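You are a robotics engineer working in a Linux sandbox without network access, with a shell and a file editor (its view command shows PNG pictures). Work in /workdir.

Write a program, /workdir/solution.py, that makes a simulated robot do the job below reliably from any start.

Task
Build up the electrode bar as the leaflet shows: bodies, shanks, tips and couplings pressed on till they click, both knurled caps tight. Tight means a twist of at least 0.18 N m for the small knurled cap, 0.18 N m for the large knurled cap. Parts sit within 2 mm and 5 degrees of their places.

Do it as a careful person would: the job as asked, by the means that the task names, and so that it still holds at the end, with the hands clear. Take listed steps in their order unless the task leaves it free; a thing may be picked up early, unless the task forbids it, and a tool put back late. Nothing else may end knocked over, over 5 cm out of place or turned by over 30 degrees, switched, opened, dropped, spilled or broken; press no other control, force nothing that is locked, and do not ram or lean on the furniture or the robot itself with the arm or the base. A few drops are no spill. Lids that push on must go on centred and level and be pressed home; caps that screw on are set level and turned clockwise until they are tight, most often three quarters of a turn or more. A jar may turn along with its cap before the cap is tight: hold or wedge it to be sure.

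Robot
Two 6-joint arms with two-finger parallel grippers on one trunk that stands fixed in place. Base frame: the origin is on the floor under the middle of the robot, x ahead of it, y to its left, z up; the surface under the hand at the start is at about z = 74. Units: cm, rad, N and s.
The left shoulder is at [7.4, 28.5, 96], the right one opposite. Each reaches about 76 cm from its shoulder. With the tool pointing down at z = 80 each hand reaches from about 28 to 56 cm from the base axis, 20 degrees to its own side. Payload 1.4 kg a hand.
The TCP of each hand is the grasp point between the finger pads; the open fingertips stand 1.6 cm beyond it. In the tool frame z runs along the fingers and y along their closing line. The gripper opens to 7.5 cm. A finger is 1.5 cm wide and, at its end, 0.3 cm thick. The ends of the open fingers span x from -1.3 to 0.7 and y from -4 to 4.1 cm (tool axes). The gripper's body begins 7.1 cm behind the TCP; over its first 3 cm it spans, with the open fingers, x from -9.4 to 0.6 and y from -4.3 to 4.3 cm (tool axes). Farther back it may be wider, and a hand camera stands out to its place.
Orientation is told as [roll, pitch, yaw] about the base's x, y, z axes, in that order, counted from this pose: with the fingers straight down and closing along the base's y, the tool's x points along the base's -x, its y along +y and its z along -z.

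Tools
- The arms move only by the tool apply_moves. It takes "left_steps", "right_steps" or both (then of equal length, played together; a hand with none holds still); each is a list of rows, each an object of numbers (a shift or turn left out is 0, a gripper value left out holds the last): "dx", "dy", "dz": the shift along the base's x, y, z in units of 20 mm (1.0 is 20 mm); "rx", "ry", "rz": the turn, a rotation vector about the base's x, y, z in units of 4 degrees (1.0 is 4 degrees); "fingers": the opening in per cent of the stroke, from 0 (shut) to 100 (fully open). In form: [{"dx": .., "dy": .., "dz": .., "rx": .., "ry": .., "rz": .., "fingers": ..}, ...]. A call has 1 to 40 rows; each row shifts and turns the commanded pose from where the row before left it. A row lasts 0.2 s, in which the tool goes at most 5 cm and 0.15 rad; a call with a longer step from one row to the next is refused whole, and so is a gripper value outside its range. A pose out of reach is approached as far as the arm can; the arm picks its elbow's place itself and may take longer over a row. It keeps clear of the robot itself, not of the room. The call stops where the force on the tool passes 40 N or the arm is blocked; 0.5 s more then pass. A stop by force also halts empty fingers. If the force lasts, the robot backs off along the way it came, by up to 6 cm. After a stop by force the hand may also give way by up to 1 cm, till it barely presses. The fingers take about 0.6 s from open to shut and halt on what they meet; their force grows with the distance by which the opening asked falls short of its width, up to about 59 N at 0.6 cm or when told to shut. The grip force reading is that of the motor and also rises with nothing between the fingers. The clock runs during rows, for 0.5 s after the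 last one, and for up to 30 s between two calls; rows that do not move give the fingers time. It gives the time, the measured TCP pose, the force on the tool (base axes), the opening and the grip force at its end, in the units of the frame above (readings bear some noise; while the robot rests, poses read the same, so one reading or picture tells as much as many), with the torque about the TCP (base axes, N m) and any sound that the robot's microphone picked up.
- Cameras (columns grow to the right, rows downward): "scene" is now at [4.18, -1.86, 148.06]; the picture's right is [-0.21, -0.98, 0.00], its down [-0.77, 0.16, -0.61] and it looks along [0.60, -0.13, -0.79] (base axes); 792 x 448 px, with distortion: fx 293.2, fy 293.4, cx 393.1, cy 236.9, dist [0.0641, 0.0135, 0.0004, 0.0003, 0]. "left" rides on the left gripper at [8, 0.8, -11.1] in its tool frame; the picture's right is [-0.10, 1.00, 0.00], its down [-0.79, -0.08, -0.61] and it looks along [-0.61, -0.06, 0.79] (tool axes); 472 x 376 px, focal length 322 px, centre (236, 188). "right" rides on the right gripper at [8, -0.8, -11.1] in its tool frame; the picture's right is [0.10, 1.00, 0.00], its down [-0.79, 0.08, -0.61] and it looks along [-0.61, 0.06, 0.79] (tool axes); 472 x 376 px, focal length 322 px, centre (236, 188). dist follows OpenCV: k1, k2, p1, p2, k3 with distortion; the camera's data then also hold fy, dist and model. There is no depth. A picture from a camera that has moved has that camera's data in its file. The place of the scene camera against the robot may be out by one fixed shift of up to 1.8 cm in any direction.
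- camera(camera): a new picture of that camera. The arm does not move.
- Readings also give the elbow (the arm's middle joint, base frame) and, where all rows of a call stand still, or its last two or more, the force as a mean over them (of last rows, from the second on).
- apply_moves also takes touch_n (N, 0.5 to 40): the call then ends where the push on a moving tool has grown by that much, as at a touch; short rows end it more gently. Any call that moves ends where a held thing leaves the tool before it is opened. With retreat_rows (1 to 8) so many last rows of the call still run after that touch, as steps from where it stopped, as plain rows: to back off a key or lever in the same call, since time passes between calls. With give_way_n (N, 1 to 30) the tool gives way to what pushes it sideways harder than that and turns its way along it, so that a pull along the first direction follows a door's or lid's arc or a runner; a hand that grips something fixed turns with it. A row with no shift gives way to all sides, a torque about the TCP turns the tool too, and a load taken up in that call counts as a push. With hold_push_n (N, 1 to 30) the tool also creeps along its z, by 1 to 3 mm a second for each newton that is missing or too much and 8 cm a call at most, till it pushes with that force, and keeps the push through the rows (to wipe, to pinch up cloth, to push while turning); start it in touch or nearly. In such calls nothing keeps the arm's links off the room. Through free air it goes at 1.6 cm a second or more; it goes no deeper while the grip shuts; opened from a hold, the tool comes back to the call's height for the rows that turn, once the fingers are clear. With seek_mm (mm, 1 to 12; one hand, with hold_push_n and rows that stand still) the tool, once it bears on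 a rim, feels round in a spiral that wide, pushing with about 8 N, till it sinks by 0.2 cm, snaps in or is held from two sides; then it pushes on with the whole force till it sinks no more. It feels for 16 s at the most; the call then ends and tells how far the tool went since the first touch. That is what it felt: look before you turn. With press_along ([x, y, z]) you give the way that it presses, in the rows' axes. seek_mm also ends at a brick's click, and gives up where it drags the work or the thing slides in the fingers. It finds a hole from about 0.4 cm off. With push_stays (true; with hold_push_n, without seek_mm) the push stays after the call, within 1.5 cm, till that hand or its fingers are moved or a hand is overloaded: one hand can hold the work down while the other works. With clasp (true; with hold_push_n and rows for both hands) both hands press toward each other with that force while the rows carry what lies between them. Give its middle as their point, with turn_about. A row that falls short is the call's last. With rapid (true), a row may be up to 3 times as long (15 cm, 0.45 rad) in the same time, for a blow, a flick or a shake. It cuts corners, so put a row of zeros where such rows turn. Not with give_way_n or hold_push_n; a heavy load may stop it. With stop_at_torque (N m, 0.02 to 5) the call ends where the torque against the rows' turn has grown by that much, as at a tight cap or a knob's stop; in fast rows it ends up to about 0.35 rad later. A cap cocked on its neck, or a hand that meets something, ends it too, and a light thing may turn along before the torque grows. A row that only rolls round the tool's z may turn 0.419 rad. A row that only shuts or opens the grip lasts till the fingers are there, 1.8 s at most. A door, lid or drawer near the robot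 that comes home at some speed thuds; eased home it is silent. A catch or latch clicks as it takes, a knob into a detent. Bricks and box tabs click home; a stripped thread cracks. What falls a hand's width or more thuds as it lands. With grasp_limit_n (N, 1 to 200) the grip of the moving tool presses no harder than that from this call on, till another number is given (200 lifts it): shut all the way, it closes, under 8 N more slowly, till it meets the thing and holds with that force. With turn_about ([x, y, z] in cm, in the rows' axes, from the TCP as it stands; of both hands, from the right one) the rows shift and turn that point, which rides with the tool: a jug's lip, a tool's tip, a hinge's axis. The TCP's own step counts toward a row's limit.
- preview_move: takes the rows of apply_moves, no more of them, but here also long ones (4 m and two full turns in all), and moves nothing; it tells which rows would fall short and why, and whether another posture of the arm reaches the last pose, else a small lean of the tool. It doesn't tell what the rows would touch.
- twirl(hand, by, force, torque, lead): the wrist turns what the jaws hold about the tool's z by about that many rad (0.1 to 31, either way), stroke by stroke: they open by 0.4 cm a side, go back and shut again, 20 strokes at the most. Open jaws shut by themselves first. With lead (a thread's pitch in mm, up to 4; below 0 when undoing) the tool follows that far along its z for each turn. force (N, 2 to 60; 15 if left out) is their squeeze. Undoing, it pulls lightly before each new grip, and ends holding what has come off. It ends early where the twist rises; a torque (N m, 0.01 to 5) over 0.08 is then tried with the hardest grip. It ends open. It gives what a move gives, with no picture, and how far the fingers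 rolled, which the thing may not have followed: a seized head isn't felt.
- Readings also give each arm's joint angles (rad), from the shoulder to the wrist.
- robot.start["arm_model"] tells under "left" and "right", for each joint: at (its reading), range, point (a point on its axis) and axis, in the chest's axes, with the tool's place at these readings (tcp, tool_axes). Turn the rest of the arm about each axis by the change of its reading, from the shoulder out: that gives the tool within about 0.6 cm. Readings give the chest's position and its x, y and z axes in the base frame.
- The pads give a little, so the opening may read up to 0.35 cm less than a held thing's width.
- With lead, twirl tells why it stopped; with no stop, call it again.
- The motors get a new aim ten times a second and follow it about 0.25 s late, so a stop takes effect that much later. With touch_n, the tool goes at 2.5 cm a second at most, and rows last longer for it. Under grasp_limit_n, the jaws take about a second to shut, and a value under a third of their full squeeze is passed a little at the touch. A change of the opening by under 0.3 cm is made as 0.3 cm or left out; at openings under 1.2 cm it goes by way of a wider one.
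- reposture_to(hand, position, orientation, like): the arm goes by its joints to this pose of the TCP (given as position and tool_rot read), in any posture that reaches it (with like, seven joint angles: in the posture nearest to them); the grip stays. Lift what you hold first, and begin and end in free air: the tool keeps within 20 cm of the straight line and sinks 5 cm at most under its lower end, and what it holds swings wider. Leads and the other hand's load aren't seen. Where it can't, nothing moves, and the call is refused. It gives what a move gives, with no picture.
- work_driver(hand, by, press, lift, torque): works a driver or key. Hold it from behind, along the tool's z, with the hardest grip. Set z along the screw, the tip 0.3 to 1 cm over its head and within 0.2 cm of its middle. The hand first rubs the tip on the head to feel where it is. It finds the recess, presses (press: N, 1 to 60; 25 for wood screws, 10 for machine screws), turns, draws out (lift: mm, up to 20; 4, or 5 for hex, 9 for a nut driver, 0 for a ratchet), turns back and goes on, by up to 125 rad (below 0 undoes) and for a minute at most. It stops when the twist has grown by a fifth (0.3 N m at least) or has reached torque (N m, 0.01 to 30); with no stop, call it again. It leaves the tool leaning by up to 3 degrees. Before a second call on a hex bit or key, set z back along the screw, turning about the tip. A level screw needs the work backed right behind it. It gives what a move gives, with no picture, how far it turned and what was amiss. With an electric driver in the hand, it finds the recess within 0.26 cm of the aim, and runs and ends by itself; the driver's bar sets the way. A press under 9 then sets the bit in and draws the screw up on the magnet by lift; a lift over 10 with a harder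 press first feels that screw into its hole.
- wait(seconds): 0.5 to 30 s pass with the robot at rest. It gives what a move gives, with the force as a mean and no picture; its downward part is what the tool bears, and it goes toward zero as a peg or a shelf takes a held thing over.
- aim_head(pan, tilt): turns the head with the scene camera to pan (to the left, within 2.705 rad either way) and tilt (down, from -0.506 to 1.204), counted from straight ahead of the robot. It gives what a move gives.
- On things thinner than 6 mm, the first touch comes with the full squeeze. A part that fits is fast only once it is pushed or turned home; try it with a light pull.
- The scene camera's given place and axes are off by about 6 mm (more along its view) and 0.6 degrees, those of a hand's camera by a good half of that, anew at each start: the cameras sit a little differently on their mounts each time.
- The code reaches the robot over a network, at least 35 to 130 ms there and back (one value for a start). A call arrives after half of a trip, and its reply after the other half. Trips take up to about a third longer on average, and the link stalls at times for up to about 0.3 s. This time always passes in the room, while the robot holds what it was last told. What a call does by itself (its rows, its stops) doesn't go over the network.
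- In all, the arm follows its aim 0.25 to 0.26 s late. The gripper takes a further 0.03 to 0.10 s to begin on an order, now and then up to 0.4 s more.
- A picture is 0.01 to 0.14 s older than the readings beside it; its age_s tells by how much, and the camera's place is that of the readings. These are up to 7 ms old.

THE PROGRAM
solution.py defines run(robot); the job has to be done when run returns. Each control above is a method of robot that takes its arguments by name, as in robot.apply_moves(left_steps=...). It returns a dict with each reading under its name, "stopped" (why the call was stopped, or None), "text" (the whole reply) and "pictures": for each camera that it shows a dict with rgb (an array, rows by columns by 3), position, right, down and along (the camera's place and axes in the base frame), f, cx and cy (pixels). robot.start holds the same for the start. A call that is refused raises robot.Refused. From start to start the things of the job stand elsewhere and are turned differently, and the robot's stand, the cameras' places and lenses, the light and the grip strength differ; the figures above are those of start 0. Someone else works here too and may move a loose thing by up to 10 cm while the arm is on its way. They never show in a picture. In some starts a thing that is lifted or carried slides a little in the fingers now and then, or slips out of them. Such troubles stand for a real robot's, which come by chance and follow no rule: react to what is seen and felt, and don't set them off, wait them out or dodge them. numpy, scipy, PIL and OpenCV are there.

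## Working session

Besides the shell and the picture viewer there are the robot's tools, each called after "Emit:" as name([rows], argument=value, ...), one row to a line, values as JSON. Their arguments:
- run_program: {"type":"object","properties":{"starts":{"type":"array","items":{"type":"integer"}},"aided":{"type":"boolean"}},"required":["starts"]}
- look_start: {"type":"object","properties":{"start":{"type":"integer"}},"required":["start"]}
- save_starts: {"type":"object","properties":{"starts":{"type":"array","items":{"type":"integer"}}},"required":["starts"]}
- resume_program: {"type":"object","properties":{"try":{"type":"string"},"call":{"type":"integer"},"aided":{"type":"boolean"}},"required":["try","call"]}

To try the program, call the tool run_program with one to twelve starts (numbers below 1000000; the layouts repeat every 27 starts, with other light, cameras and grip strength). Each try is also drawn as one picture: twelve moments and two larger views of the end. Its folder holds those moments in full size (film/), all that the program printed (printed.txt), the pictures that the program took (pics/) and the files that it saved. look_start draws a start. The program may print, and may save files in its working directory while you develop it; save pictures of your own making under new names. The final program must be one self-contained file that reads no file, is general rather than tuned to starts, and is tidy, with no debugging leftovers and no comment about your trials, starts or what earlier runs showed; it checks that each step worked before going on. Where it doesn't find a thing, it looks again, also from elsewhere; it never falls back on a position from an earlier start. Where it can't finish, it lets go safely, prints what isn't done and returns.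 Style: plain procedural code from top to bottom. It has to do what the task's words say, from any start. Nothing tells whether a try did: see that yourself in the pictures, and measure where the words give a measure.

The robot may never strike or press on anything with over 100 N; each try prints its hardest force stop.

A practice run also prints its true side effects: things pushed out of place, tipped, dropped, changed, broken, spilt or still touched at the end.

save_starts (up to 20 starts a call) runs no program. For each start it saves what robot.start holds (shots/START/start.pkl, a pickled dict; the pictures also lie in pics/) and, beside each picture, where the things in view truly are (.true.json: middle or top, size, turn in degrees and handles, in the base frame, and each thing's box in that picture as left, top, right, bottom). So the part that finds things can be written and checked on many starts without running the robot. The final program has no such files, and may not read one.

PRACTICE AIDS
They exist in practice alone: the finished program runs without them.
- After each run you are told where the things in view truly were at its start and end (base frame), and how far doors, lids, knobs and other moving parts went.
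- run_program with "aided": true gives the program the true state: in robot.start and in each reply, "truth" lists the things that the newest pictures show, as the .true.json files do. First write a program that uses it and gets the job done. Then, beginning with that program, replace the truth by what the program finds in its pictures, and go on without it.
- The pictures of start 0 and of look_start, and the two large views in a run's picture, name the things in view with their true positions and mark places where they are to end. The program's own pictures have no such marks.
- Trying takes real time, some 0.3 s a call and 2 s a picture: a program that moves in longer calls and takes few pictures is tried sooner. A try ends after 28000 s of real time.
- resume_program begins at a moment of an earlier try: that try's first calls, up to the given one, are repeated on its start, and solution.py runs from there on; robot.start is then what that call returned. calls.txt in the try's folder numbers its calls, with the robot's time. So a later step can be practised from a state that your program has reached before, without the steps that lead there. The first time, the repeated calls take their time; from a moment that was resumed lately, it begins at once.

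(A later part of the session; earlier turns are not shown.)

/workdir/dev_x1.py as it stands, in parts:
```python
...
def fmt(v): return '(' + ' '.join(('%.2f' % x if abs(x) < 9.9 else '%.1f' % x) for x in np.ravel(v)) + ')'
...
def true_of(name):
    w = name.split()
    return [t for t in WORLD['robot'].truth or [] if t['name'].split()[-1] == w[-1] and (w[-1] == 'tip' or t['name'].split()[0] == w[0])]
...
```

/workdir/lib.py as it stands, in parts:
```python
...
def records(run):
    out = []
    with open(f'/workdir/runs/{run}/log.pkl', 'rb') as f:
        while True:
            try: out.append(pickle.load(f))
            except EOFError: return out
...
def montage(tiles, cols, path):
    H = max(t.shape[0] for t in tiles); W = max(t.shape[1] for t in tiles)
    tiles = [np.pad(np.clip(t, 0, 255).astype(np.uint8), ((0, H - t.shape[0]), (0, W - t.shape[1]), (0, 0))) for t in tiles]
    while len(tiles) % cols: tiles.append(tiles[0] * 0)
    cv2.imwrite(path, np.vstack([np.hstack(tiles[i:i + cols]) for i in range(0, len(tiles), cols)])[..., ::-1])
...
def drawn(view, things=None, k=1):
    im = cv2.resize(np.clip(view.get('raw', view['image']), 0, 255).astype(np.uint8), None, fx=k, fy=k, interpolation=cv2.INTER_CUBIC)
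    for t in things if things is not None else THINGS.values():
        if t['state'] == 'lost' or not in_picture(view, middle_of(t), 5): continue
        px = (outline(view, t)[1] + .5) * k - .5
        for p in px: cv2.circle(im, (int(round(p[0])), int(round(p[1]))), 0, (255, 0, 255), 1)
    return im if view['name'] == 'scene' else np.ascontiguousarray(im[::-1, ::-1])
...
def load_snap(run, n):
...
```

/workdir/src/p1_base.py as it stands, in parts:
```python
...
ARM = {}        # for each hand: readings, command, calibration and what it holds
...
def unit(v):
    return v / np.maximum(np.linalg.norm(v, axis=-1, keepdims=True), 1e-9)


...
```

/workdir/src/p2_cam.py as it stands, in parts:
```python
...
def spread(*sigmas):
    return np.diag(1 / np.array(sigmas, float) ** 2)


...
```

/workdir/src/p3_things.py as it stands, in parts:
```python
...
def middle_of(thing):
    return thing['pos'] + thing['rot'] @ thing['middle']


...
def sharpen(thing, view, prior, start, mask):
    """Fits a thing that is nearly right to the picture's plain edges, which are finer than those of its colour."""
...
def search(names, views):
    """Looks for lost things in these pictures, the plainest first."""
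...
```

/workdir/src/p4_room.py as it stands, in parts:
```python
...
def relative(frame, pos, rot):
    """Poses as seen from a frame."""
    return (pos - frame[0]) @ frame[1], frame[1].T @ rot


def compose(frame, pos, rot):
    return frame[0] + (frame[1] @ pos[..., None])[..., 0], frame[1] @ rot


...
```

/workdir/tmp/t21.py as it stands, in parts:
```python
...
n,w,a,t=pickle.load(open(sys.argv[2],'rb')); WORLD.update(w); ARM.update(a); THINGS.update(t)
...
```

```bash
cd /workdir && cut -c1-200 runs/025_start1/out.txt | awk '/peck/{c++; if(c>3) next} !/peck/{c=0} {print}' | head -120
```

```text
left 4 (-0.04 0.52 0.24 3.04 -0.83 -2.22) (1.45 -0.04 0.02) (8.12 0.95 -10.8)
right 4 (-0.04 0.28 0.03 -2.62 1.26 1.16) (-1.09 0.02 0.34) (7.88 -0.71 -11.1)
bar (48.2 -11.3 74.0) (0.00 0.00 -0.58) lost []
== long tube t 94.5
  examine (44.2 20.0 78.5) fit 1.00 seen 1.00 lead 1.00 T[-0.01 0.02 0.00 t0/0] #75
  plan 0.1 l s-12 l6.0 c0.0 yaw-130 -> l s-12 l6.0 c0.1 yaw-150 
  take 0.79 0.98 (-0.00 -0.15 -0.01) T[-0.01 -0.13 -0.01 t1/0] #78
  #81 shut 0.70 err (-0.04 0.14 -0.19) 0.2deg gap 0.56
  held 0.82 (-0.01 0.03 0.01) -0.4deg T[0.08 -0.11 0.05 t1/0] #83
  plan 0.1 l sinf l0.0 c0.0 yaw-130 -> l sinf l0.0 c0.1 yaw-150 
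  seat (-0.09 -0.03 0.04) (0.17 0.07)
  held 0.79 (0.03 0.00 0.02) -0.4deg T[0.27 -0.21 0.11 t0/1] #86
  peck 2.6 (0.00 0.00) from (0.02 -0.00 3.08) to (-0.00 0.02 1.07) F (6.20 -8.40 1.20)
  peck 1.0 (0.00 0.00) from (0.02 -0.07 1.74) to (-0.03 0.04 -0.28) F (-1.70 1.80 2.00)
  in (-0.04 0.05 -0.28) F (-0.70 1.10 0.60)
  left T[0.26 -0.33 0.30 t0/0]
== short tube t 162.3
  examine (50.2 20.8 77.5) fit 0.88 seen 1.00 lead 1.00 T[0.06 -0.15 -0.01 t0/0] #104
  plan 2.4 l s40 l4.5 c0.5 yaw-50 -> l s40 l4.5 c1.9 yaw-50 
  take 1.00 0.97 (-0.21 0.27 -0.02) T[-0.15 0.12 -0.03 t0/0] #107
  #110 shut 0.70 err (0.02 -0.04 -0.31) 0.6deg gap 0.56
  held 0.70 (-0.13 -0.00 0.13) -0.3deg T[-0.07 -0.05 -0.02 t1/1] #112
  plan 2.2 l sinf l0.0 c0.4 yaw-30 -> l sinf l0.0 c2.2 yaw-50 
  no sighting
  seat (0.00 0.00 0.00) (0.00 0.00)
  held 0.83 (-0.07 0.02 0.14) 0.2deg T[0.23 -0.43 0.52 t0/0] #115
  peck 2.6 (0.00 0.00) from (-0.02 0.00 2.98) to (0.06 -0.02 1.10) F (1.90 -1.80 0.90)
  peck 1.0 (0.00 0.00) from (0.03 -0.05 1.56) to (0.07 -0.11 0.93) F (-2.00 2.20 4.90)
  peck 1.0 (0.20 0.00) from (0.25 -0.01 1.67) to (0.14 -0.10 0.95) F (1.60 -1.30 4.90)
  in (0.13 -0.02 0.01) F (-5.10 5.20 1.50)
  left T[0.07 -0.33 0.30 t0/0]
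== long shank t 210.6
  examine (42.4 10.0 75.1) fit 1.00 seen 0.98 lead 0.18 T[-0.08 -0.12 -0.02 t90/90] #141
  plan 7.1 l s90 l5.5 c1.8 yaw-37 -> l s90 l5.5 c0.6 yaw-150 (36.0 -9.00 75.1)
  take 0.99 0.99 (0.03 -0.01 0.10) T[-0.04 -0.12 0.08 t91/90] #144
  #147 shut 2.14 err (-0.13 0.10 0.00) 0.2deg gap 2.13
  held 0.97 (0.06 -0.02 -0.02) 0.8deg T[-0.10 -0.10 0.14 t92/90] #149
  plan 4.7 l sinf l0.0 c0.2 yaw-38 -> l sinf l0.0 c0.0 yaw-150 (36.0 -9.00 75.1)
  held 0.94 (-0.02 -0.01 0.07) -0.5deg T[0.11 -0.23 0.34 t89/89] #152
  #154 down err (-0.01 0.11 0.26) 0.6deg gap 2.13
  examine (36.0 -8.52 75.1) fit 1.00 seen 1.00 lead 0.23 T[-0.01 0.08 -0.03 t90/90] #161
  plan 1.6 l s-48 l3.8 c0.9 yaw31 -> l s-48 l3.8 c0.7 yaw70 
  take 0.89 0.92 (-0.30 -0.27 0.36) T[-0.31 -0.19 0.33 t90/90] #165
  #168 shut 2.14 err (-0.01 0.10 -0.19) 0.2deg gap 2.13
  held 0.93 (0.16 0.02 -0.14) 0.2deg T[-0.42 -0.33 0.37 t90/90] #170
  plan 0.7 l sinf l0.0 c0.5 yaw31 -> l sinf l0.0 c0.7 yaw70 
  seat (-0.21 -0.17 0.02) (0.01 0.38)
  held 0.84 (-0.08 0.01 0.09) 0.4deg T[0.08 -0.24 0.25 t0/1] #173
  peck 6.8 (0.00 0.00) from (-0.04 -0.02 7.26) to (-0.14 0.02 5.26) F (-0.30 0.80 -0.80)
  peck 1.6 (0.00 0.00) from (-0.07 -0.00 2.14) to (-0.05 -0.17 1.66) F (-4.90 3.30 3.30)
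  peck 1.6 (0.20 0.00) from (0.23 0.03 2.24) to (0.16 -0.05 1.68) F (-1.10 1.50 3.70)
  in (0.05 0.24 0.26) F (0.40 0.50 0.90)
  left T[0.26 -0.33 -0.12 t0/0]
  #236 shut 2.14 err (0.11 0.04 0.10) 0.4deg gap 2.13
  lever 0.2 reach 50.5
  press 10 (-2.10 -1.60 9.50) (0.03 -0.08 -0.01) moved (0.01 -0.17 -0.14) [80.5]
   !! #238 t=359.5 apply_moves {} ['heard: snap']
  press 15 (-1.50 -1.60 13.4) (0.21 -0.17 -0.04) moved (-0.06 -0.15 -0.30) [80.4]
  left T[0.26 -0.33 -0.02 t0/0]
== short shank t 363.9
  examine (52.5 28.5 75.1) fit 0.96 seen 1.00 lead 0.32 T[0.11 0.05 -0.03 t90/90] #246
  plan 5.4 l s-90 l3.0 c0.2 yaw-19 -> l s-90 l3.0 c0.2 yaw-0 (36.0 -9.00 75.1)
  take 0.99 0.98 (-0.10 -0.10 -0.10) T[0.01 -0.05 -0.13 t89/90] #249
  #253 shut 2.14 err (0.09 -0.01 0.08) 0.1deg gap 2.13
  held 0.94 (0.04 0.00 -0.11) 0.7deg T[-0.03 -0.04 0.00 t88/90] #255
  plan 5.0 l sinf l0.0 c0.0 yaw-19 -> l sinf l0.0 c0.0 yaw-0 (36.0 -9.00 75.1)
  held 0.91 (0.01 0.00 -0.01) 0.2deg T[-0.06 -0.08 0.35 t89/92] #258
  #260 down err (-0.07 -0.04 0.34) 0.6deg gap 2.13
  examine (36.2 -9.05 75.1) fit 1.00 seen 1.00 lead 0.34 T[0.19 -0.05 -0.03 t90/90] #267
  plan 2.0 r s-48 l3.5 c1.1 yaw1 -> r s-48 l3.5 c0.9 yaw130 
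  take 0.82 0.90 (-0.17 0.18 0.12) T[0.03 0.13 0.09 t90/90] #270
  #273 shut 2.14 err (0.15 0.15 -0.16) 0.3deg gap 2.06
  held 0.86 (0.07 -0.01 0.09) -0.8deg T[0.09 0.06 0.04 t91/90] #275
  plan 1.2 r sinf l0.0 c0.5 yaw0 -> r sinf l0.0 c1.2 yaw-90 
  seat (-0.06 0.04 -0.03) (0.16 0.04)
  held 0.81 (-0.01 -0.01 0.05) 0.1deg T[0.09 -0.38 -0.01 t0/1] #278
  peck 4.8 (0.00 0.00) from (-0.03 -0.03 5.30) to (-0.02 -0.03 3.26) F (-5.20 1.60 0.20)
  peck 1.6 (0.00 0.00) from (-0.03 -0.03 2.19) to (0.07 0.09 1.55) F (-0.60 -1.10 3.80)
  peck 1.6 (0.20 0.00) from (0.19 -0.03 2.27) to (0.15 0.13 1.53) F (-3.80 -1.00 4.20)
  in (0.04 -0.18 0.12) F (-1.30 -1.60 2.30)
  left T[0.07 -0.33 -0.12 t0/0]
  #316 shut 2.14 err (-0.05 -0.04 -0.22) 0.2deg gap 2.1
  lever 0.3 reach 43.0
  press 10 (-2.30 -0.80 9.9) (0.03 -0.02 0.01) moved (-0.04 -0.14 -0.08) [79.5]
   !! #318 t=480.1 apply_moves {} ['heard: snap']
  press 15 (-1.20 0.30 15.7) (0.02 -0.20 -0.04) moved (-0.07 -0.13 -0.22) [79.4]
  left T[0.07 -0.33 -0.02 t0/0]
== first tip t 484.3
  examine (70.5 11.4 75.1) fit 0.78 seen 0.92 lead 1.00 T[0.52 -0.01 0.04 t0/0] #326
  plan 5.4 l s48 l2.5 c2.7 yaw10 -> l s48 l2.5 c2.7 yaw20 
  take 0.89 1.00 (-0.41 -0.13 -0.12) T[0.10 -0.14 -0.07 t0/0] #329
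  #332 shut 1.94 err (0.06 0.05 -0.14) 0.3deg gap 1.82
  held 0.86 (0.05 -0.01 -0.04) 0.1deg T[0.14 -0.27 0.06 t0/1] #334
  plan 1.0 l sinf l0.0 c0.9 yaw10 -> l sinf l0.0 c1.0 yaw-110 
  seat (0.01 0.05 0.04) (-0.17 0.33)
  held 0.92 (0.01 -0.01 0.02) -0.1deg T[0.38 -0.18 0.02 t1/1] #337
  peck 1.05 (0.00 0.00) from (-0.05 0.05 1.56) to (-0.05 -0.04 0.62) F (3.20 0.90 4.50)
  peck 1.05 (0.20 0.00) from (0.22 0.02 1.69) to (0.15 -0.09 0.91) F (1.40 0.90 5.20)
  peck 1.05 (0.10 0.17) from (0.13 0.19 1.80) to (0.02 0.07 0.60) F (2.60 0.10 4.50)
  TROUBLE the first tip doesn't go in 415
  held 0.76 (0.01 -0.02 0.03) 0.8deg T[0.30 -0.27 0.04 t0/9] #417
  plan 1.0 l sinf l0.0 c0.7 yaw30 -> l sinf l0.0 c1.0 yaw-100 
  seat (-0.05 -0.14 -0.11) (0.07 0.40)
  held 0.77 (0.01 0.00 -0.02) 0.7deg T[0.27 -0.23 0.03 t1/8] #420
  peck 1.05 (0.00 0.00) from (-0.02 -0.03 1.64) to (-0.06 -0.12 0.82) F (-2.50 1.30 3.50)
  peck 1.05 (0.20 0.00) from (0.23 -0.05 1.67) to (-0.07 -0.24 0.72) F (0.80 1.00 4.60)
  peck 1.05 (0.10 0.17) from (0.05 0.19 1.62) to (0.23 -0.28 1.10) F (1.00 -0.30 3.40)
   !! #463 t=679.2 apply_moves {} ['heard: pop']
  peck 1.05 (0.12 0.36) from (0.07 0.44 1.52) to (0.20 0.09 1.26) F (1.60 0.70 4.50)
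   !! #464 t=680.3 apply_moves {} ['heard: snap']
  peck 1.05 (-0.12 0.36) from (-0.16 0.38 1.73) to (-0.23 0.08 1.28) F (7.10 -0.60 5.80)
  peck 1.05 (-0.31 0.22) from (-0.24 0.23 1.71) to (-0.34 -0.08 1.24) F (1.50 0.90 5.30)
  peck 1.05 (-0.38 0.00) from (-0.39 0.06 1.76) to (0.04 -0.23 0.74) F (2.10 0.10 4.50)
  TROUBLE the first tip doesn't go in 493
  held 0.75 (0.02 0.02 0.02) 1.3deg T[0.29 -0.44 0.08 t1/26] #495
  plan 1.0 l sinf l0.0 c0.7 yaw32 -> l sinf l0.0 c1.0 yaw-110 
  seat (0.02 0.10 -0.02) (-0.08 0.19)
  held 0.83 (0.03 -0.01 -0.03) 1.0deg T[0.25 -0.33 -0.01 t1/27] #498
  peck 1.05 (0.00 0.00) from (-0.00 -0.04 1.77) to (-0.12 -0.22 1.14) F (-1.60 1.20 3.90)
  peck 1.05 (0.20 0.00) from (0.20 -0.04 1.69) to (0.09 -0.16 1.21) F (9.70 -1.50 5.30)
```

```bash
cd /workdir && cat > dig.py <<'EOF'
# compact digest of dev output: dig.py run [regex of sections] [-v]
import sys, re
run = sys.argv[1]; want = sys.argv[2] if len(sys.argv) > 2 else '.'; verbose = '-v' in sys.argv
lines = open(f'/workdir/runs/{run}/out.txt').read().split('\n')
on = True; pecks = []; out = []
def flush():
    global pecks
    if pecks:
        for e in dict.fromkeys(p[0] for p in pecks):
            ps = [p for p in pecks if p[0] == e]
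            out.append(f'  pecks@{e} n={len(ps)} last {ps[-1][1]} h ' + ' '.join(p[2] for p in ps))
    pecks = []
for l in lines:
    if l.startswith('=='): flush(); on = re.search(want, l) is not None
    if not on and not re.search('Trace|Error|GAVE', l): continue
    m = re.match(r'  peck (\S+) (\(.*?\)) from .* to \(\S+ \S+ (\S+)\)', l)
    if m: pecks.append(m.groups()); continue
    if 'heard' not in l: flush()
    if not verbose and re.match(r'  (held|take \d|seat|#\d+ (shut|down)|lever|press \d|stroke|plan \S+ . sinf)|    twist', l): continue
    out.append(re.sub(r"apply_moves \{.*?\} ", '', l)[:170])
flush(); print('\n'.join(out))
EOF
for s in 1 2 3 5; do echo "#### $s"; python3 dig.py 025_start$s | grep -v "examine\|  left\|  in (" | awk '/TROUBLE/{t++} t<1{print}' ; done
```

```text
#### 1
left 4 (-0.04 0.52 0.24 3.04 -0.83 -2.22) (1.45 -0.04 0.02) (8.12 0.95 -10.8)
right 4 (-0.04 0.28 0.03 -2.62 1.26 1.16) (-1.09 0.02 0.34) (7.88 -0.71 -11.1)
bar (48.2 -11.3 74.0) (0.00 0.00 -0.58) lost []
== long tube t 94.5
  plan 0.1 l s-12 l6.0 c0.0 yaw-130 -> l s-12 l6.0 c0.1 yaw-150 
  pecks@2.6 n=1 last (0.00 0.00) h 1.07
  pecks@1.0 n=1 last (0.00 0.00) h -0.28
== short tube t 162.3
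  plan 2.4 l s40 l4.5 c0.5 yaw-50 -> l s40 l4.5 c1.9 yaw-50 
  no sighting
  pecks@2.6 n=1 last (0.00 0.00) h 1.10
  pecks@1.0 n=3 last (0.10 0.17) h 0.93 0.95 0.02
== long shank t 210.6
  plan 7.1 l s90 l5.5 c1.8 yaw-37 -> l s90 l5.5 c0.6 yaw-150 (36.0 -9.00 75.1)
  plan 1.6 l s-48 l3.8 c0.9 yaw31 -> l s-48 l3.8 c0.7 yaw70 
  pecks@6.8 n=1 last (0.00 0.00) h 5.26
  pecks@1.6 n=11 last (-0.12 0.36) h 1.66 1.68 1.69 1.53 1.68 1.66 1.69 1.71 1.69 1.67 0.37
   !! #238 t=359.5 ['heard: snap']
== short shank t 363.9
  plan 5.4 l s-90 l3.0 c0.2 yaw-19 -> l s-90 l3.0 c0.2 yaw-0 (36.0 -9.00 75.1)
  plan 2.0 r s-48 l3.5 c1.1 yaw1 -> r s-48 l3.5 c0.9 yaw130 
  pecks@4.8 n=1 last (0.00 0.00) h 3.26
  pecks@1.6 n=6 last (-0.10 -0.17) h 1.55 1.53 1.55 1.56 1.53 0.16
   !! #318 t=480.1 ['heard: snap']
== first tip t 484.3
  plan 5.4 l s48 l2.5 c2.7 yaw10 -> l s48 l2.5 c2.7 yaw20 
  pecks@1.05 n=17 last (0.31 -0.22) h 0.62 0.91 0.60 0.93 0.92 0.95 0.94 0.91 0.61 0.86 0.64 0.95 0.93 0.93 0.90 0.87 0.63
#### 2
   !! #63 t=88.5 ["right hand out of reach, approached as far as the arm can: row 3 (row 3: the arm would meet the robot's body; short by 2.4 cm and 0.0 rad)"]
left 4 (-0.31 0.59 0.16 1.13 2.00 -0.68) (0.38 -0.65 0.27) (7.96 0.98 -10.9)
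right 4 (-0.38 0.12 0.35 0.77 0.04 -0.19) (0.61 0.07 0.11) (8.06 -0.78 -11.0)
bar (48.3 -11.2 74.0) (0.00 0.00 -0.16) lost ['second tip', 'blue coupling']
== long tube t 89.3
  plan 0.1 l s-12 l6.0 c0.0 yaw50 -> l s-12 l6.0 c0.1 yaw-150 
  pecks@2.6 n=1 last (0.00 0.00) h 1.33
  pecks@1.0 n=1 last (0.00 0.00) h -0.18
== short tube t 161.7
  plan 2.8 l s40 l4.5 c0.5 yaw-90 -> l s40 l4.5 c2.3 yaw-50 
  no sighting
  pecks@2.6 n=1 last (0.00 0.00) h 1.34
  pecks@1.0 n=1 last (0.00 0.00) h 0.05
== long shank t 193.5
  plan 5.9 r s112 l3.8 c0.6 yaw29 -> r s112 l3.8 c0.5 yaw90 (36.0 -12.0 75.1)
  plan 1.6 l s-48 l3.8 c0.9 yaw-90 -> l s-48 l3.8 c0.7 yaw80 
  pecks@6.8 n=1 last (0.00 0.00) h 5.55
  pecks@1.6 n=4 last (-0.10 0.17) h 1.57 1.67 1.66 0.38
   !! #209 t=323.9 ['heard: snap']
== short shank t 328.2
  plan 6.9 r s-68 l2.7 c2.0 yaw26 -> r s-68 l2.7 c0.5 yaw-60 (42.0 -33.0 75.1)
  plan 1.9 r s-48 l3.5 c1.0 yaw-60 -> r s-48 l3.5 c0.9 yaw130 
  pecks@4.8 n=1 last (0.00 0.00) h 3.24
  pecks@1.6 n=3 last (0.10 0.17) h 1.64 1.80 0.42
   !! #286 t=425.7 ['heard: snap']
== first tip t 430.0
  plan 0.6 l s-12 l1.5 c0.0 yaw-90 -> l s-12 l1.5 c0.5 yaw-150 
   !! #350 t=513.5 ['heard: pop']
   !! #351 t=514.6 ['heard: snap']
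   !! #353 t=518.2 ['heard: pop']
   !! #354 t=519.2 ['heard: snap']
  pecks@1.05 n=17 last (0.31 -0.22) h 1.01 0.89 1.33 1.35 1.34 1.34 0.90 0.89 1.02 1.03 1.05 1.49 1.50 1.46 1.54 1.48 1.41
#### 3
left 4 (0.04 0.76 -0.24 4.83 3.56 -1.12) (1.56 -1.11 -0.08) (7.96 1.05 -11.1)
right 4 (-0.07 -0.07 -0.20 -3.49 -0.11 -0.43) (-1.35 -0.46 0.09) (8.09 -0.58 -11.5)
bar (48.4 -11.3 74.0) (0.00 0.00 0.49) lost []
== long tube t 86.4
  plan 0.1 l s-12 l6.7 c0.0 yaw-130 -> l s-12 l6.7 c0.0 yaw-150 
  pecks@2.6 n=1 last (0.00 0.00) h 1.13
  pecks@1.0 n=1 last (0.00 0.00) h -0.48
== short tube t 151.9
  plan 0.9 r s40 l5.0 c0.5 yaw80 -> r s40 l5.0 c0.5 yaw-0 
  pecks@2.6 n=1 last (0.00 0.00) h 1.15
  pecks@1.0 n=1 last (0.00 0.00) h -0.51
== long shank t 190.9
  plan 4.9 l s90 l3.4 c0.2 yaw-56 -> l s90 l3.4 c0.2 yaw90 (51.0 24.0 75.1)
#### 5
left 4 (-0.17 0.84 -0.14 0.23 -0.02 -2.75) (0.10 -0.15 0.49) (7.96 0.91 -11.2)
right 4 (-0.17 0.95 0.22 -0.62 -1.63 1.97) (0.01 -0.70 0.67) (7.77 -0.70 -11.0)
bar (48.1 9.03 74.0) (0.00 0.00 -0.04) lost []
== long tube t 96.4
  plan 0.0 l s0 l6.7 c0.0 yaw-40 -> l s0 l6.7 c0.0 yaw-0 
  pecks@2.6 n=1 last (0.00 0.00) h 1.03
  pecks@1.0 n=1 last (0.00 0.00) h -0.22
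== short tube t 163.8
  plan 0.1 l s-12 l5.0 c0.0 yaw-100 -> l s-12 l5.0 c0.0 yaw-150 
  pecks@2.6 n=1 last (0.00 0.00) h 1.28
  pecks@1.0 n=1 last (0.00 0.00) h -0.20
== long shank t 199.9
  plan 12.8 l s-68 l5.1 c5.9 yaw-6 -> l s-68 l5.1 c2.0 yaw60 (36.0 21.0 75.1)
  plan 1.6 l s-48 l3.8 c0.9 yaw59 -> l s-48 l3.8 c0.7 yaw80 
  pecks@6.8 n=1 last (0.00 0.00) h 5.44
  pecks@1.6 n=6 last (-0.10 -0.17) h 1.83 1.94 1.92 1.90 1.79 0.55
   !! #196 t=306.4 ['heard: snap']
== short shank t 310.7
```

```bash
cd /workdir && python3 dig.py 025_start3 "shank|tip" -v | grep -v "press\|lever" | head -48;  python3 dig.py 025_start5 "short shank|tip" -v | grep -v "press\|lever" | head -40
```

```text
left 4 (0.04 0.76 -0.24 4.83 3.56 -1.12) (1.56 -1.11 -0.08) (7.96 1.05 -11.1)
right 4 (-0.07 -0.07 -0.20 -3.49 -0.11 -0.43) (-1.35 -0.46 0.09) (8.09 -0.58 -11.5)
bar (48.4 -11.3 74.0) (0.00 0.00 0.49) lost []
== long shank t 190.9
  examine (52.9 29.4 75.1) fit 1.00 seen 1.00 lead 0.22 T[-0.43 0.17 -0.04 t90/90] #127
  plan 4.9 l s90 l3.4 c0.2 yaw-56 -> l s90 l3.4 c0.2 yaw90 (51.0 24.0 75.1)
  take 1.00 0.99 (0.15 -0.06 0.01) T[-0.28 0.11 -0.03 t91/90] #130
  #133 shut 2.14 err (0.07 -0.04 -0.11) 0.5deg gap 2.14
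  held 0.94 (0.06 -0.00 0.09) 0.6deg T[-0.33 0.23 -0.02 t91/90] #135
  plan 4.4 l sinf l0.0 c0.0 yaw-56 -> l sinf l0.0 c0.0 yaw90 (51.0 24.0 75.1)
  held 0.90 (-0.03 -0.00 0.10) -0.5deg T[-0.38 0.01 -0.01 t90/89] #138
  #140 down err (-0.19 -0.06 -0.12) 0.2deg gap 2.12
  examine (50.8 23.9 75.1) fit 0.27 seen 1.00 lead 0.00 T[-1.69 0.04 -0.03 t90/90] #146
  TROUBLE the long shank isn't where it was 146
  examine (52.1 24.0 75.1) fit 1.00 seen 1.00 lead 0.21 T[-0.37 0.10 -0.03 t90/90] #149
  plan 1.6 l s-48 l3.8 c0.9 yaw-90 -> l s-48 l3.8 c0.7 yaw70 
  take 1.00 0.93 (-0.06 0.33 -0.02) T[-0.43 0.43 -0.05 t89/90] #152
  #158 shut 2.14 err (-0.08 -0.00 -0.09) 0.3deg gap 2.09
  held 0.83 (0.01 0.03 0.01) -0.6deg T[-0.31 0.38 0.02 t90/90] #160
  plan 0.7 l sinf l0.0 c0.5 yaw-90 -> l sinf l0.0 c0.7 yaw70 
  seat (-0.01 0.08 0.00) (0.34 0.29)
  held 0.86 (-0.10 0.02 0.13) -0.3deg T[0.32 0.03 0.22 t1/1] #163
  pecks@6.8 n=1 last (0.00 0.00) h 5.07
  pecks@1.6 n=4 last (-0.10 0.17) h 1.50 1.65 1.48 0.51
  in (-0.17 0.03 0.21) F (-3.40 0.40 0.50)
  left T[0.29 -0.29 -0.12 t0/0]
  no sighting
  #198 shut 2.14 err (0.05 0.01 0.12) 0.4deg gap 2.15
   !! #201 t=302.0 ['heard: snap']
  left T[0.29 -0.29 -0.02 t0/0]
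== short shank t 306.7
  examine (32.6 -14.9 75.1) fit 1.00 seen 0.99 lead 0.34 T[0.18 -0.44 -0.02 t90/90] #209
  plan 4.8 r s90 l2.7 c0.2 yaw63 -> r s90 l2.7 c0.2 yaw-90 (42.0 -36.0 75.1)
  take 0.94 0.94 (0.01 0.31 0.04) T[0.20 -0.13 0.02 t89/90] #212
  #216 shut 2.14 err (0.00 -0.05 -0.05) 0.2deg gap 2.14
  held 0.85 (0.03 0.01 0.01) 0.3deg T[0.17 -0.10 0.00 t90/90] #218
  plan 4.3 r sinf l0.0 c0.0 yaw64 -> r sinf l0.0 c0.0 yaw-90 (42.0 -36.0 75.1)
  held 0.84 (0.03 -0.00 -0.06) 0.6deg T[0.23 -0.65 -0.01 t91/90] #221
  #223 down err (-0.21 0.06 0.02) 0.4deg gap 2.14
  examine (42.0 -36.0 75.1) fit 0.96 seen 1.00 lead 0.33 T[0.40 -0.67 -0.03 t90/90] #229
  plan 2.0 r s55 l3.7 c0.8 yaw-89 -> r s55 l3.7 c1.3 yaw60 
  take 0.99 0.92 (-0.41 -0.02 0.02) T[-0.02 -0.69 -0.01 t89/90] #232
  #236 shut 2.14 err (0.12 -0.17 0.03) 0.6deg gap 2.12
  held 0.86 (0.06 -0.01 0.08) -0.8deg T[0.08 -0.68 0.07 t88/90] #238
  plan 0.8 r sinf l0.0 c0.4 yaw-90 -> r sinf l0.0 c0.8 yaw50 
  seat (0.08 0.05 -0.00) (-0.47 0.06)
  held 0.81 (-0.04 0.00 0.00) -0.1deg T[0.43 -0.46 0.14 t1/2] #241
  pecks@4.8 n=1 last (0.00 0.00) h 3.19
left 4 (-0.17 0.84 -0.14 0.23 -0.02 -2.75) (0.10 -0.15 0.49) (7.96 0.91 -11.2)
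right 4 (-0.17 0.95 0.22 -0.62 -1.63 1.97) (0.01 -0.70 0.67) (7.77 -0.70 -11.0)
bar (48.1 9.03 74.0) (0.00 0.00 -0.04) lost []
== short shank t 310.7
  examine (63.0 38.0 75.1) fit 0.00 seen 0.99 lead 0.00 T[2.49 -6.88 -0.04 t90/90] #203
  TROUBLE the short shank isn't where it was 203
  examine (60.6 45.1 75.1) fit 1.00 seen 1.00 lead 0.33 T[0.14 0.22 -0.03 t90/90] #206
  plan 6.9 l s90 l2.7 c1.8 yaw-76 -> l s90 l2.7 c0.2 yaw-120 (36.0 21.0 75.1)
  take 0.99 0.97 (-0.07 -0.05 0.09) T[0.07 0.17 0.06 t90/90] #209
  #214 shut 2.14 err (-0.08 -0.01 -0.01) 0.3deg gap 2.1
  held 0.87 (0.04 -0.00 0.05) 0.3deg T[0.07 0.26 0.18 t91/90] #216
  plan 4.9 l sinf l0.0 c0.8 yaw-75 -> l sinf l0.0 c0.0 yaw-120 (36.0 21.0 75.1)
  held 0.88 (-0.00 -0.01 0.01) -0.0deg T[0.02 0.14 0.16 t90/90] #219
  #223 down err (-0.07 0.05 0.10) 0.2deg gap 2.1
  examine (35.9 21.1 75.1) fit 0.35 seen 1.00 lead 0.04 T[-0.67 0.35 -0.03 t90/90] #229
  TROUBLE the short shank isn't where it was 229
  examine (36.6 20.7 75.1) fit 0.99 seen 1.00 lead 0.33 T[0.04 -0.05 -0.03 t90/90] #232
  plan 1.9 r s-48 l3.5 c1.0 yaw60 -> r s-48 l3.5 c0.8 yaw150 
  take 0.99 0.89 (-0.30 0.04 0.34) T[-0.26 -0.00 0.31 t91/90] #236
  #239 shut 2.14 err (-0.07 0.00 -0.04) 0.4deg gap 2.08
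  held 0.80 (0.09 0.00 -0.11) -1.1deg T[-0.32 0.01 0.39 t92/90] #241
  plan 1.0 r sinf l0.0 c0.5 yaw60 -> r sinf l0.0 c1.0 yaw150 
  seat (-0.14 0.03 0.18) (0.53 0.20)
  held 0.87 (-0.09 -0.01 0.08) 1.2deg T[-0.09 -0.06 0.04 t1/1] #244
  pecks@4.8 n=1 last (0.00 0.00) h 3.35
  pecks@1.6 n=1 last (0.00 0.00) h 0.23
  in (-0.02 -0.07 -0.02) F (-2.60 -4.20 1.70)
  left T[0.09 0.03 -0.12 t0/0]
  #262 shut 2.14 err (-0.09 0.13 -0.27) 0.3deg gap 2.1
   !! #265 t=412.3 ['heard: snap']
  left T[0.09 0.03 -0.02 t0/0]
== first tip t 417.6
  examine (35.2 6.44 75.2) fit 1.00 seen 1.00 lead 1.00 T[-0.10 0.04 0.05 t0/0] #272
  plan 0.4 l s0 l1.5 c0.0 yaw-90 -> l s0 l1.5 c0.4 yaw-0 
  take 0.91 1.00 (0.12 -0.15 0.26) T[0.02 -0.11 0.31 t0/0] #275
  #279 shut 1.94 err (0.01 0.07 0.13) 0.2deg gap 1.85
  held 0.81 (0.03 0.01 0.05) -0.3deg T[-0.04 -0.09 0.25 t1/1] #281
  plan 0.4 l sinf l0.0 c0.0 yaw-60 -> l sinf l0.0 c0.4 yaw10 
  seat (-0.07 -0.02 -0.05) (0.41 -0.04)
  held 0.81 (-0.01 -0.01 0.05) -0.7deg T[-0.00 -0.01 -0.00 t1/1] #284
```

```bash
cd /workdir && cat mont.py; grep -n "seat\|held" runs/025_start1/out.txt | sed -n 1,40p | grep -A1 seat | grep -o "#[0-9]*" | tr '\n' ' '
```

```text
import sys,cv2,numpy as np
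# usage: mont.py out cols scale rot files...
out,cols,sc,rot=sys.argv[1],int(sys.argv[2]),float(sys.argv[3]),int(sys.argv[4])
ims=[]
for f in sys.argv[5:]:
    im=cv2.imread(f)
    if rot and 'scene' not in f: im=im[::-1,::-1]
    im=cv2.resize(im,None,fx=sc,fy=sc,interpolation=cv2.INTER_CUBIC if sc>=1 else cv2.INTER_AREA)
    cv2.putText(im,f.split('/')[-1][:-4],(4,14),0,0.5,(0,255,255),1)
    ims.append(im)
H=max(i.shape[0] for i in ims);W=max(i.shape[1] for i in ims)
ims=[np.pad(i,((0,H-i.shape[0]),(0,W-i.shape[1]),(0,0))) for i in ims]
while len(ims)%cols: ims.append(ims[0]*0)
cv2.imwrite(out,np.vstack([np.hstack(ims[i:i+cols]) for i in range(0,len(ims),cols)]))
#86 #115 #173 #278 #337 #420 #498 #580 
```

```bash
cd /workdir && cat > tmp/t3.py <<'EOF'
from lib import *
import re
BAR = {1: (48.0, -11.0), 2: (48.0, -11.0), 3: (48.0, -11.0), 5: (48.0, 9.0)}
tiles = []
for run, s in [('025_start1', 1), ('025_start2', 2), ('025_start3', 3), ('025_start5', 5), ('024_start1', 1)]:
    L = open(f'runs/{run}/out.txt').read().split('\n'); last = None
    for a, b in zip(L, L[1:]):
        if not (a.startswith('  seat') and '(0.00 0.00 0.00)' not in a): continue
        n = int(re.search(r'#(\d+)', b).group(1))
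        view, thing = load_snap(run, n)
        if thing['name'] == last: continue
        last = thing['name']
        q, cp, cr, cov = ARM[view['name']]['sightings'][-1]
        true = dict(view, pos=np.array([*BAR[s], 74.0]) + cp, rot=cr)
        to_true = lambda t: dict(t, **dict(zip(('pos', 'rot'), compose((true['pos'], true['rot']), *relative((view['pos'], view['rot']), t['pos'], t['rot'])))))
        u = min(true_of(thing['name']), key=lambda u: np.linalg.norm(u['centre'] - middle_of(thing)))
        tool = view['tools'][view['name']]; both = np.kron(np.eye(2), tool[1])
        ray = unit(middle_of(to_true(thing)) - true['pos']); side = tool[1][:, 1]; fr = np.array([ray, side, np.cross(ray, side)])
        f = thing; m0 = np.zeros((376, 472), np.uint8)
        for _ in range(4): f = sharpen(f, view, both @ spread(0.5, 0.08, 0.5, 0.01, 0.05, 0.01) @ both.T, f, m0)
        print(run, n, f"{thing['name']:12s}", 'used', fmt(fr @ (middle_of(to_true(thing)) - u['centre'])), 'conv', fmt(fr @ (middle_of(to_true(f)) - u['centre'])), '%.2f' % f['fit'], 'cam sd', fmt(np.sqrt(np.diag(cov))[:3]))
        tiles.append(drawn(view, [f]))
montage(tiles[:12], 4, 'tmp/a.png')
EOF
python3 tmp/t3.py
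```

```text
025_start1 86 long tube    used (-0.11 -0.08 -0.11) conv (-0.33 -0.06 -0.10) 0.81 cam sd (0.07 0.09 0.05)
025_start1 173 long shank   used (-0.26 0.03 0.14) conv (-0.19 0.03 0.13) 0.87 cam sd (0.12 0.19 0.10)
025_start1 278 short shank  used (-0.04 0.06 0.08) conv (-0.03 0.06 0.08) 0.80 cam sd (0.11 0.23 0.14)
025_start1 337 first tip    used (-0.12 0.09 -0.05) conv (-0.11 0.09 -0.05) 0.92 cam sd (0.07 0.11 0.16)
025_start2 82 long tube    used (-0.26 0.00 0.05) conv (-0.51 0.03 0.04) 0.72 cam sd (0.07 0.10 0.05)
025_start2 163 long shank   used (-0.19 0.11 0.09) conv (-0.09 0.10 0.09) 0.79 cam sd (0.13 0.21 0.10)
025_start2 254 short shank  used (-0.34 -0.04 -0.06) conv (-0.25 -0.04 -0.05) 0.81 cam sd (0.16 0.23 0.10)
025_start2 306 first tip    used (-0.51 0.03 -0.17) conv (-0.40 0.02 -0.16) 0.84 cam sd (0.12 0.12 0.05)
025_start3 81 long tube    used (0.15 -0.09 -0.11) conv (-0.14 -0.09 -0.11) 0.81 cam sd (0.08 0.10 0.05)
025_start3 113 short tube   used (0.25 0.04 -0.50) conv (0.15 0.04 -0.55) 0.57 cam sd (0.05 0.14 0.08)
025_start3 163 long shank   used (-0.26 0.09 0.11) conv (-0.17 0.08 0.11) 0.85 cam sd (0.12 0.22 0.13)
025_start3 241 short shank  used (-0.21 -0.12 0.13) conv (-0.20 -0.12 0.13) 0.82 cam sd (0.11 0.11 0.16)
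025_start3 307 first tip    used (0.17 0.05 0.06) conv (0.22 0.05 0.06) 0.93 cam sd (0.19 0.52 0.20)
025_start5 83 long tube    used (-0.09 0.06 0.06) conv (-0.20 0.05 0.06) 0.76 cam sd (0.07 0.13 0.06)
025_start5 111 short tube   used (0.08 0.10 -0.07) conv (0.29 0.08 -0.07) 0.68 cam sd (0.08 0.14 0.04)
025_start5 159 long shank   used (-0.43 0.01 -0.07) conv (-0.44 0.02 -0.06) 0.81 cam sd (0.19 0.33 0.12)
025_start5 244 short shank  used (0.12 0.18 0.06) conv (0.24 0.18 0.06) 0.90 cam sd (0.11 0.19 0.05)
025_start5 284 first tip    used (-0.08 0.00 -0.02) conv (-0.07 -0.00 -0.02) 0.78 cam sd (0.08 0.16 0.06)
024_start1 536 large cap    used (-0.20 0.07 -0.01) conv (-0.20 0.07 -0.01) 0.95 cam sd (0.10 0.12 0.11)
```

View /workdir/tmp/a.png

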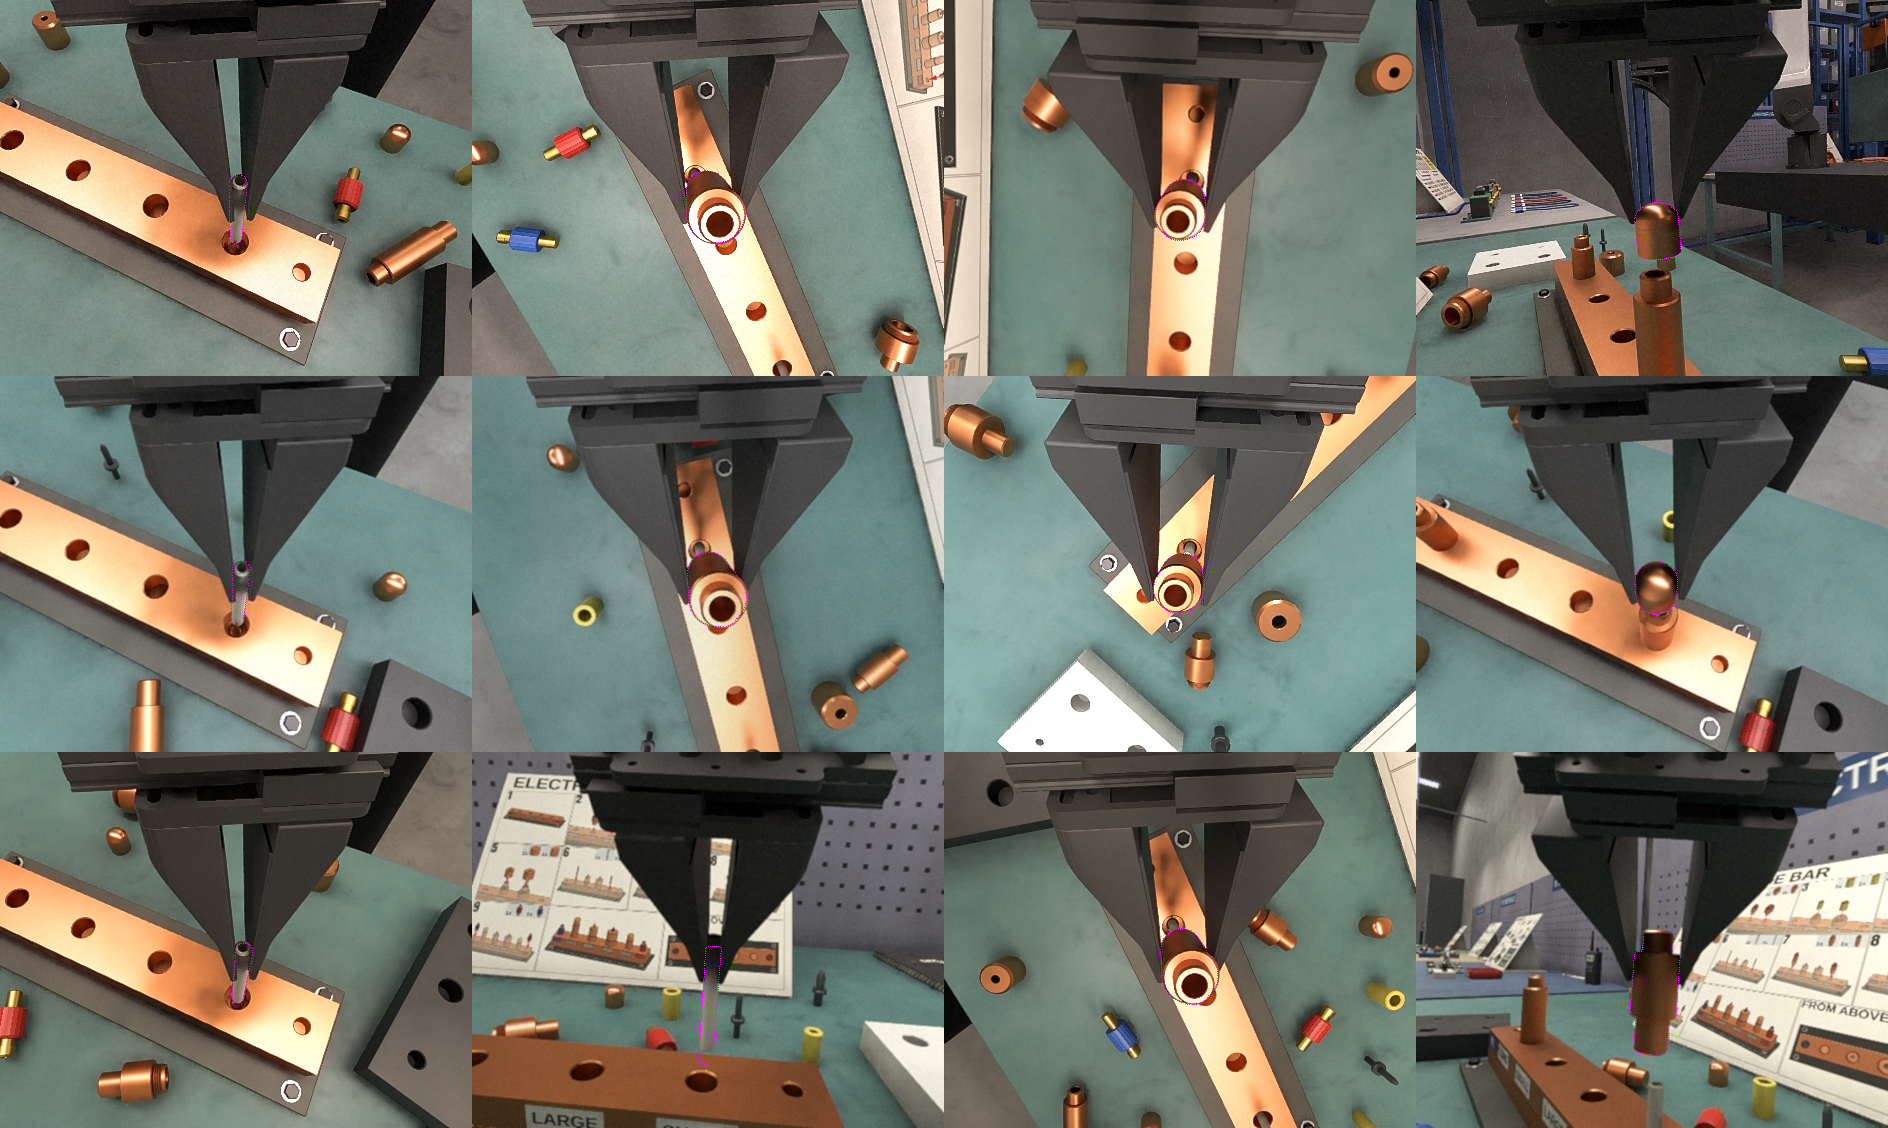

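```bash
cd /workdir && cat > tmp/t4.py <<'EOF'
from lib import *
for run, a, b in (('025_start2', 306, 345), ('025_start1', 337, 362), ('025_start5', 284, 310)):
    R = records(run); print(run)
    for i in range(a, b):
        name, k, r = R[i]
        T = [t for t in r.get('truth') or [] if 'tip' in t['name'] and t['centre'][2] > 80]
        if r['left_force'][2] > 3 and T: print(i, T[0]['centre'], T[0]['tilt'], T[0]['foot_top_z'], r['left_force'], [(t['centre'], t['tilt'], t['foot_top_z']) for t in r['truth'] if 'long copper' in t['name']])
EOF
python3 tmp/t4.py
```

```text
025_start2Traceback (most recent call last):
  File "/workdir/tmp/t4.py", line 7, in <module>
    if r['left_force'][2] > 3 and T: print(i, T[0]['centre'], T[0]['tilt'], T[0]['foot_top_z'], r['left_force'], [(t['centre'], t['tilt'], t['foot_top_z']) for t in r['truth'] if 'long copper' in t['name']])
       ~^^^^^^^^^^^^^^
KeyError: 'left_force'
```

```bash
cd /workdir && sed -i "s/if r\['left_force'\]\[2\] > 3/if 'left_force' in r and r['left_force'][2] > 3/" tmp/t4.py && python3 tmp/t4.py
```

```text
025_start2
309 [48.0, -1.8, 85.0] 1 [83.9, 86.2] [0.0, -0.2, 5.1] [([48.0, -1.8, 80.4], 0, [76.6, 84.2])]
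311 [48.0, -1.8, 84.9] 1 [83.7, 86.0] [1.3, -2.3, 5.5] [([48.0, -1.8, 80.4], 0, [76.6, 84.2])]
314 [48.1, -1.6, 85.3] 1 [84.2, 86.5] [2.4, -2.0, 6.6] [([48.0, -1.8, 80.4], 0, [76.6, 84.2])]
320 [47.7, -1.5, 85.4] 2 [84.2, 86.5] [2.0, -4.2, 7.1] [([48.0, -1.8, 80.4], 0, [76.6, 84.2])]
323 [47.7, -1.8, 85.4] 2 [84.2, 86.6] [2.0, -3.4, 7.7] [([48.0, -1.8, 80.4], 0, [76.6, 84.2])]
327 [47.7, -2.0, 85.4] 2 [84.2, 86.5] [2.4, -5.1, 7.6] [([48.0, -1.8, 80.4], 0, [76.6, 84.2])]
331 [48.0, -1.8, 84.9] 2 [83.7, 86.1] [-8.4, 6.5, 3.6] [([48.0, -1.8, 80.4], 0, [76.6, 84.2])]
334 [48.1, -1.8, 84.9] 7 [83.6, 86.2] [1.5, -2.1, 5.9] [([48.0, -1.8, 80.4], 0, [76.6, 84.2])]
340 [48.2, -1.7, 85.0] 11 [83.6, 86.3] [1.2, -1.5, 4.9] [([48.0, -1.8, 80.4], 0, [76.6, 84.2])]
344 [48.2, -1.7, 85.0] 14 [83.6, 86.4] [5.6, -6.4, 5.0] [([48.0, -1.8, 80.4], 0, [76.6, 84.2])]
025_start1
339 [48.0, -1.8, 85.0] 1 [83.9, 86.2] [3.2, 0.9, 4.5] [([48.0, -1.8, 80.4], 0, [76.6, 84.2])]
343 [48.2, -1.8, 85.3] 1 [84.2, 86.5] [1.4, 0.9, 5.2] [([48.0, -1.8, 80.4], 0, [76.6, 84.2])]
349 [48.0, -1.8, 85.0] 3 [83.8, 86.2] [2.6, 0.1, 4.5] [([48.0, -1.8, 80.4], 0, [76.6, 84.2])]
353 [47.8, -1.7, 85.4] 3 [84.2, 86.5] [0.6, 1.7, 4.0] [([48.0, -1.8, 80.4], 0, [76.6, 84.2])]
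357 [47.8, -2.0, 85.4] 1 [84.2, 86.5] [1.3, -0.2, 4.7] [([48.0, -1.8, 80.4], 0, [76.6, 84.2])]
361 [47.7, -2.0, 85.4] 1 [84.2, 86.5] [-0.6, 1.6, 4.3] [([48.0, -1.8, 80.4], 0, [76.6, 84.2])]
025_start5
290 [48.1, 18.2, 84.8] 4 [83.6, 86.1] [8.7, -2.0, 5.5] [([48.0, 18.2, 80.4], 0, [76.6, 84.2])]
294 [48.1, 18.2, 84.9] 4 [83.7, 86.1] [1.7, -0.9, 4.6] [([48.0, 18.2, 80.4], 0, [76.6, 84.2])]
296 [48.1, 18.2, 84.8] 4 [83.6, 86.1] [10.2, -2.9, 7.2] [([48.0, 18.2, 80.4], 0, [76.6, 84.2])]
300 [47.8, 18.4, 85.4] 3 [84.2, 86.6] [9.3, -1.4, 10.7] [([48.0, 18.2, 80.4], 0, [76.6, 84.2])]
302 [47.8, 18.2, 85.4] 3 [84.2, 86.6] [2.9, -0.8, 6.3] [([48.0, 18.2, 80.4], 0, [76.6, 84.2])]
304 [47.8, 18.0, 85.4] 3 [84.2, 86.6] [4.9, -0.7, 6.1] [([48.0, 18.2, 80.4], 0, [76.6, 84.2])]
306 [48.2, 17.9, 85.3] 3 [84.2, 86.5] [5.2, -0.7, 6.7] [([48.0, 18.2, 80.4], 0, [76.6, 84.2])]
308 [48.4, 18.2, 85.3] 3 [84.1, 86.5] [7.1, -1.8, 7.6] [([48.0, 18.2, 80.4], 0, [76.6, 84.2])]
```

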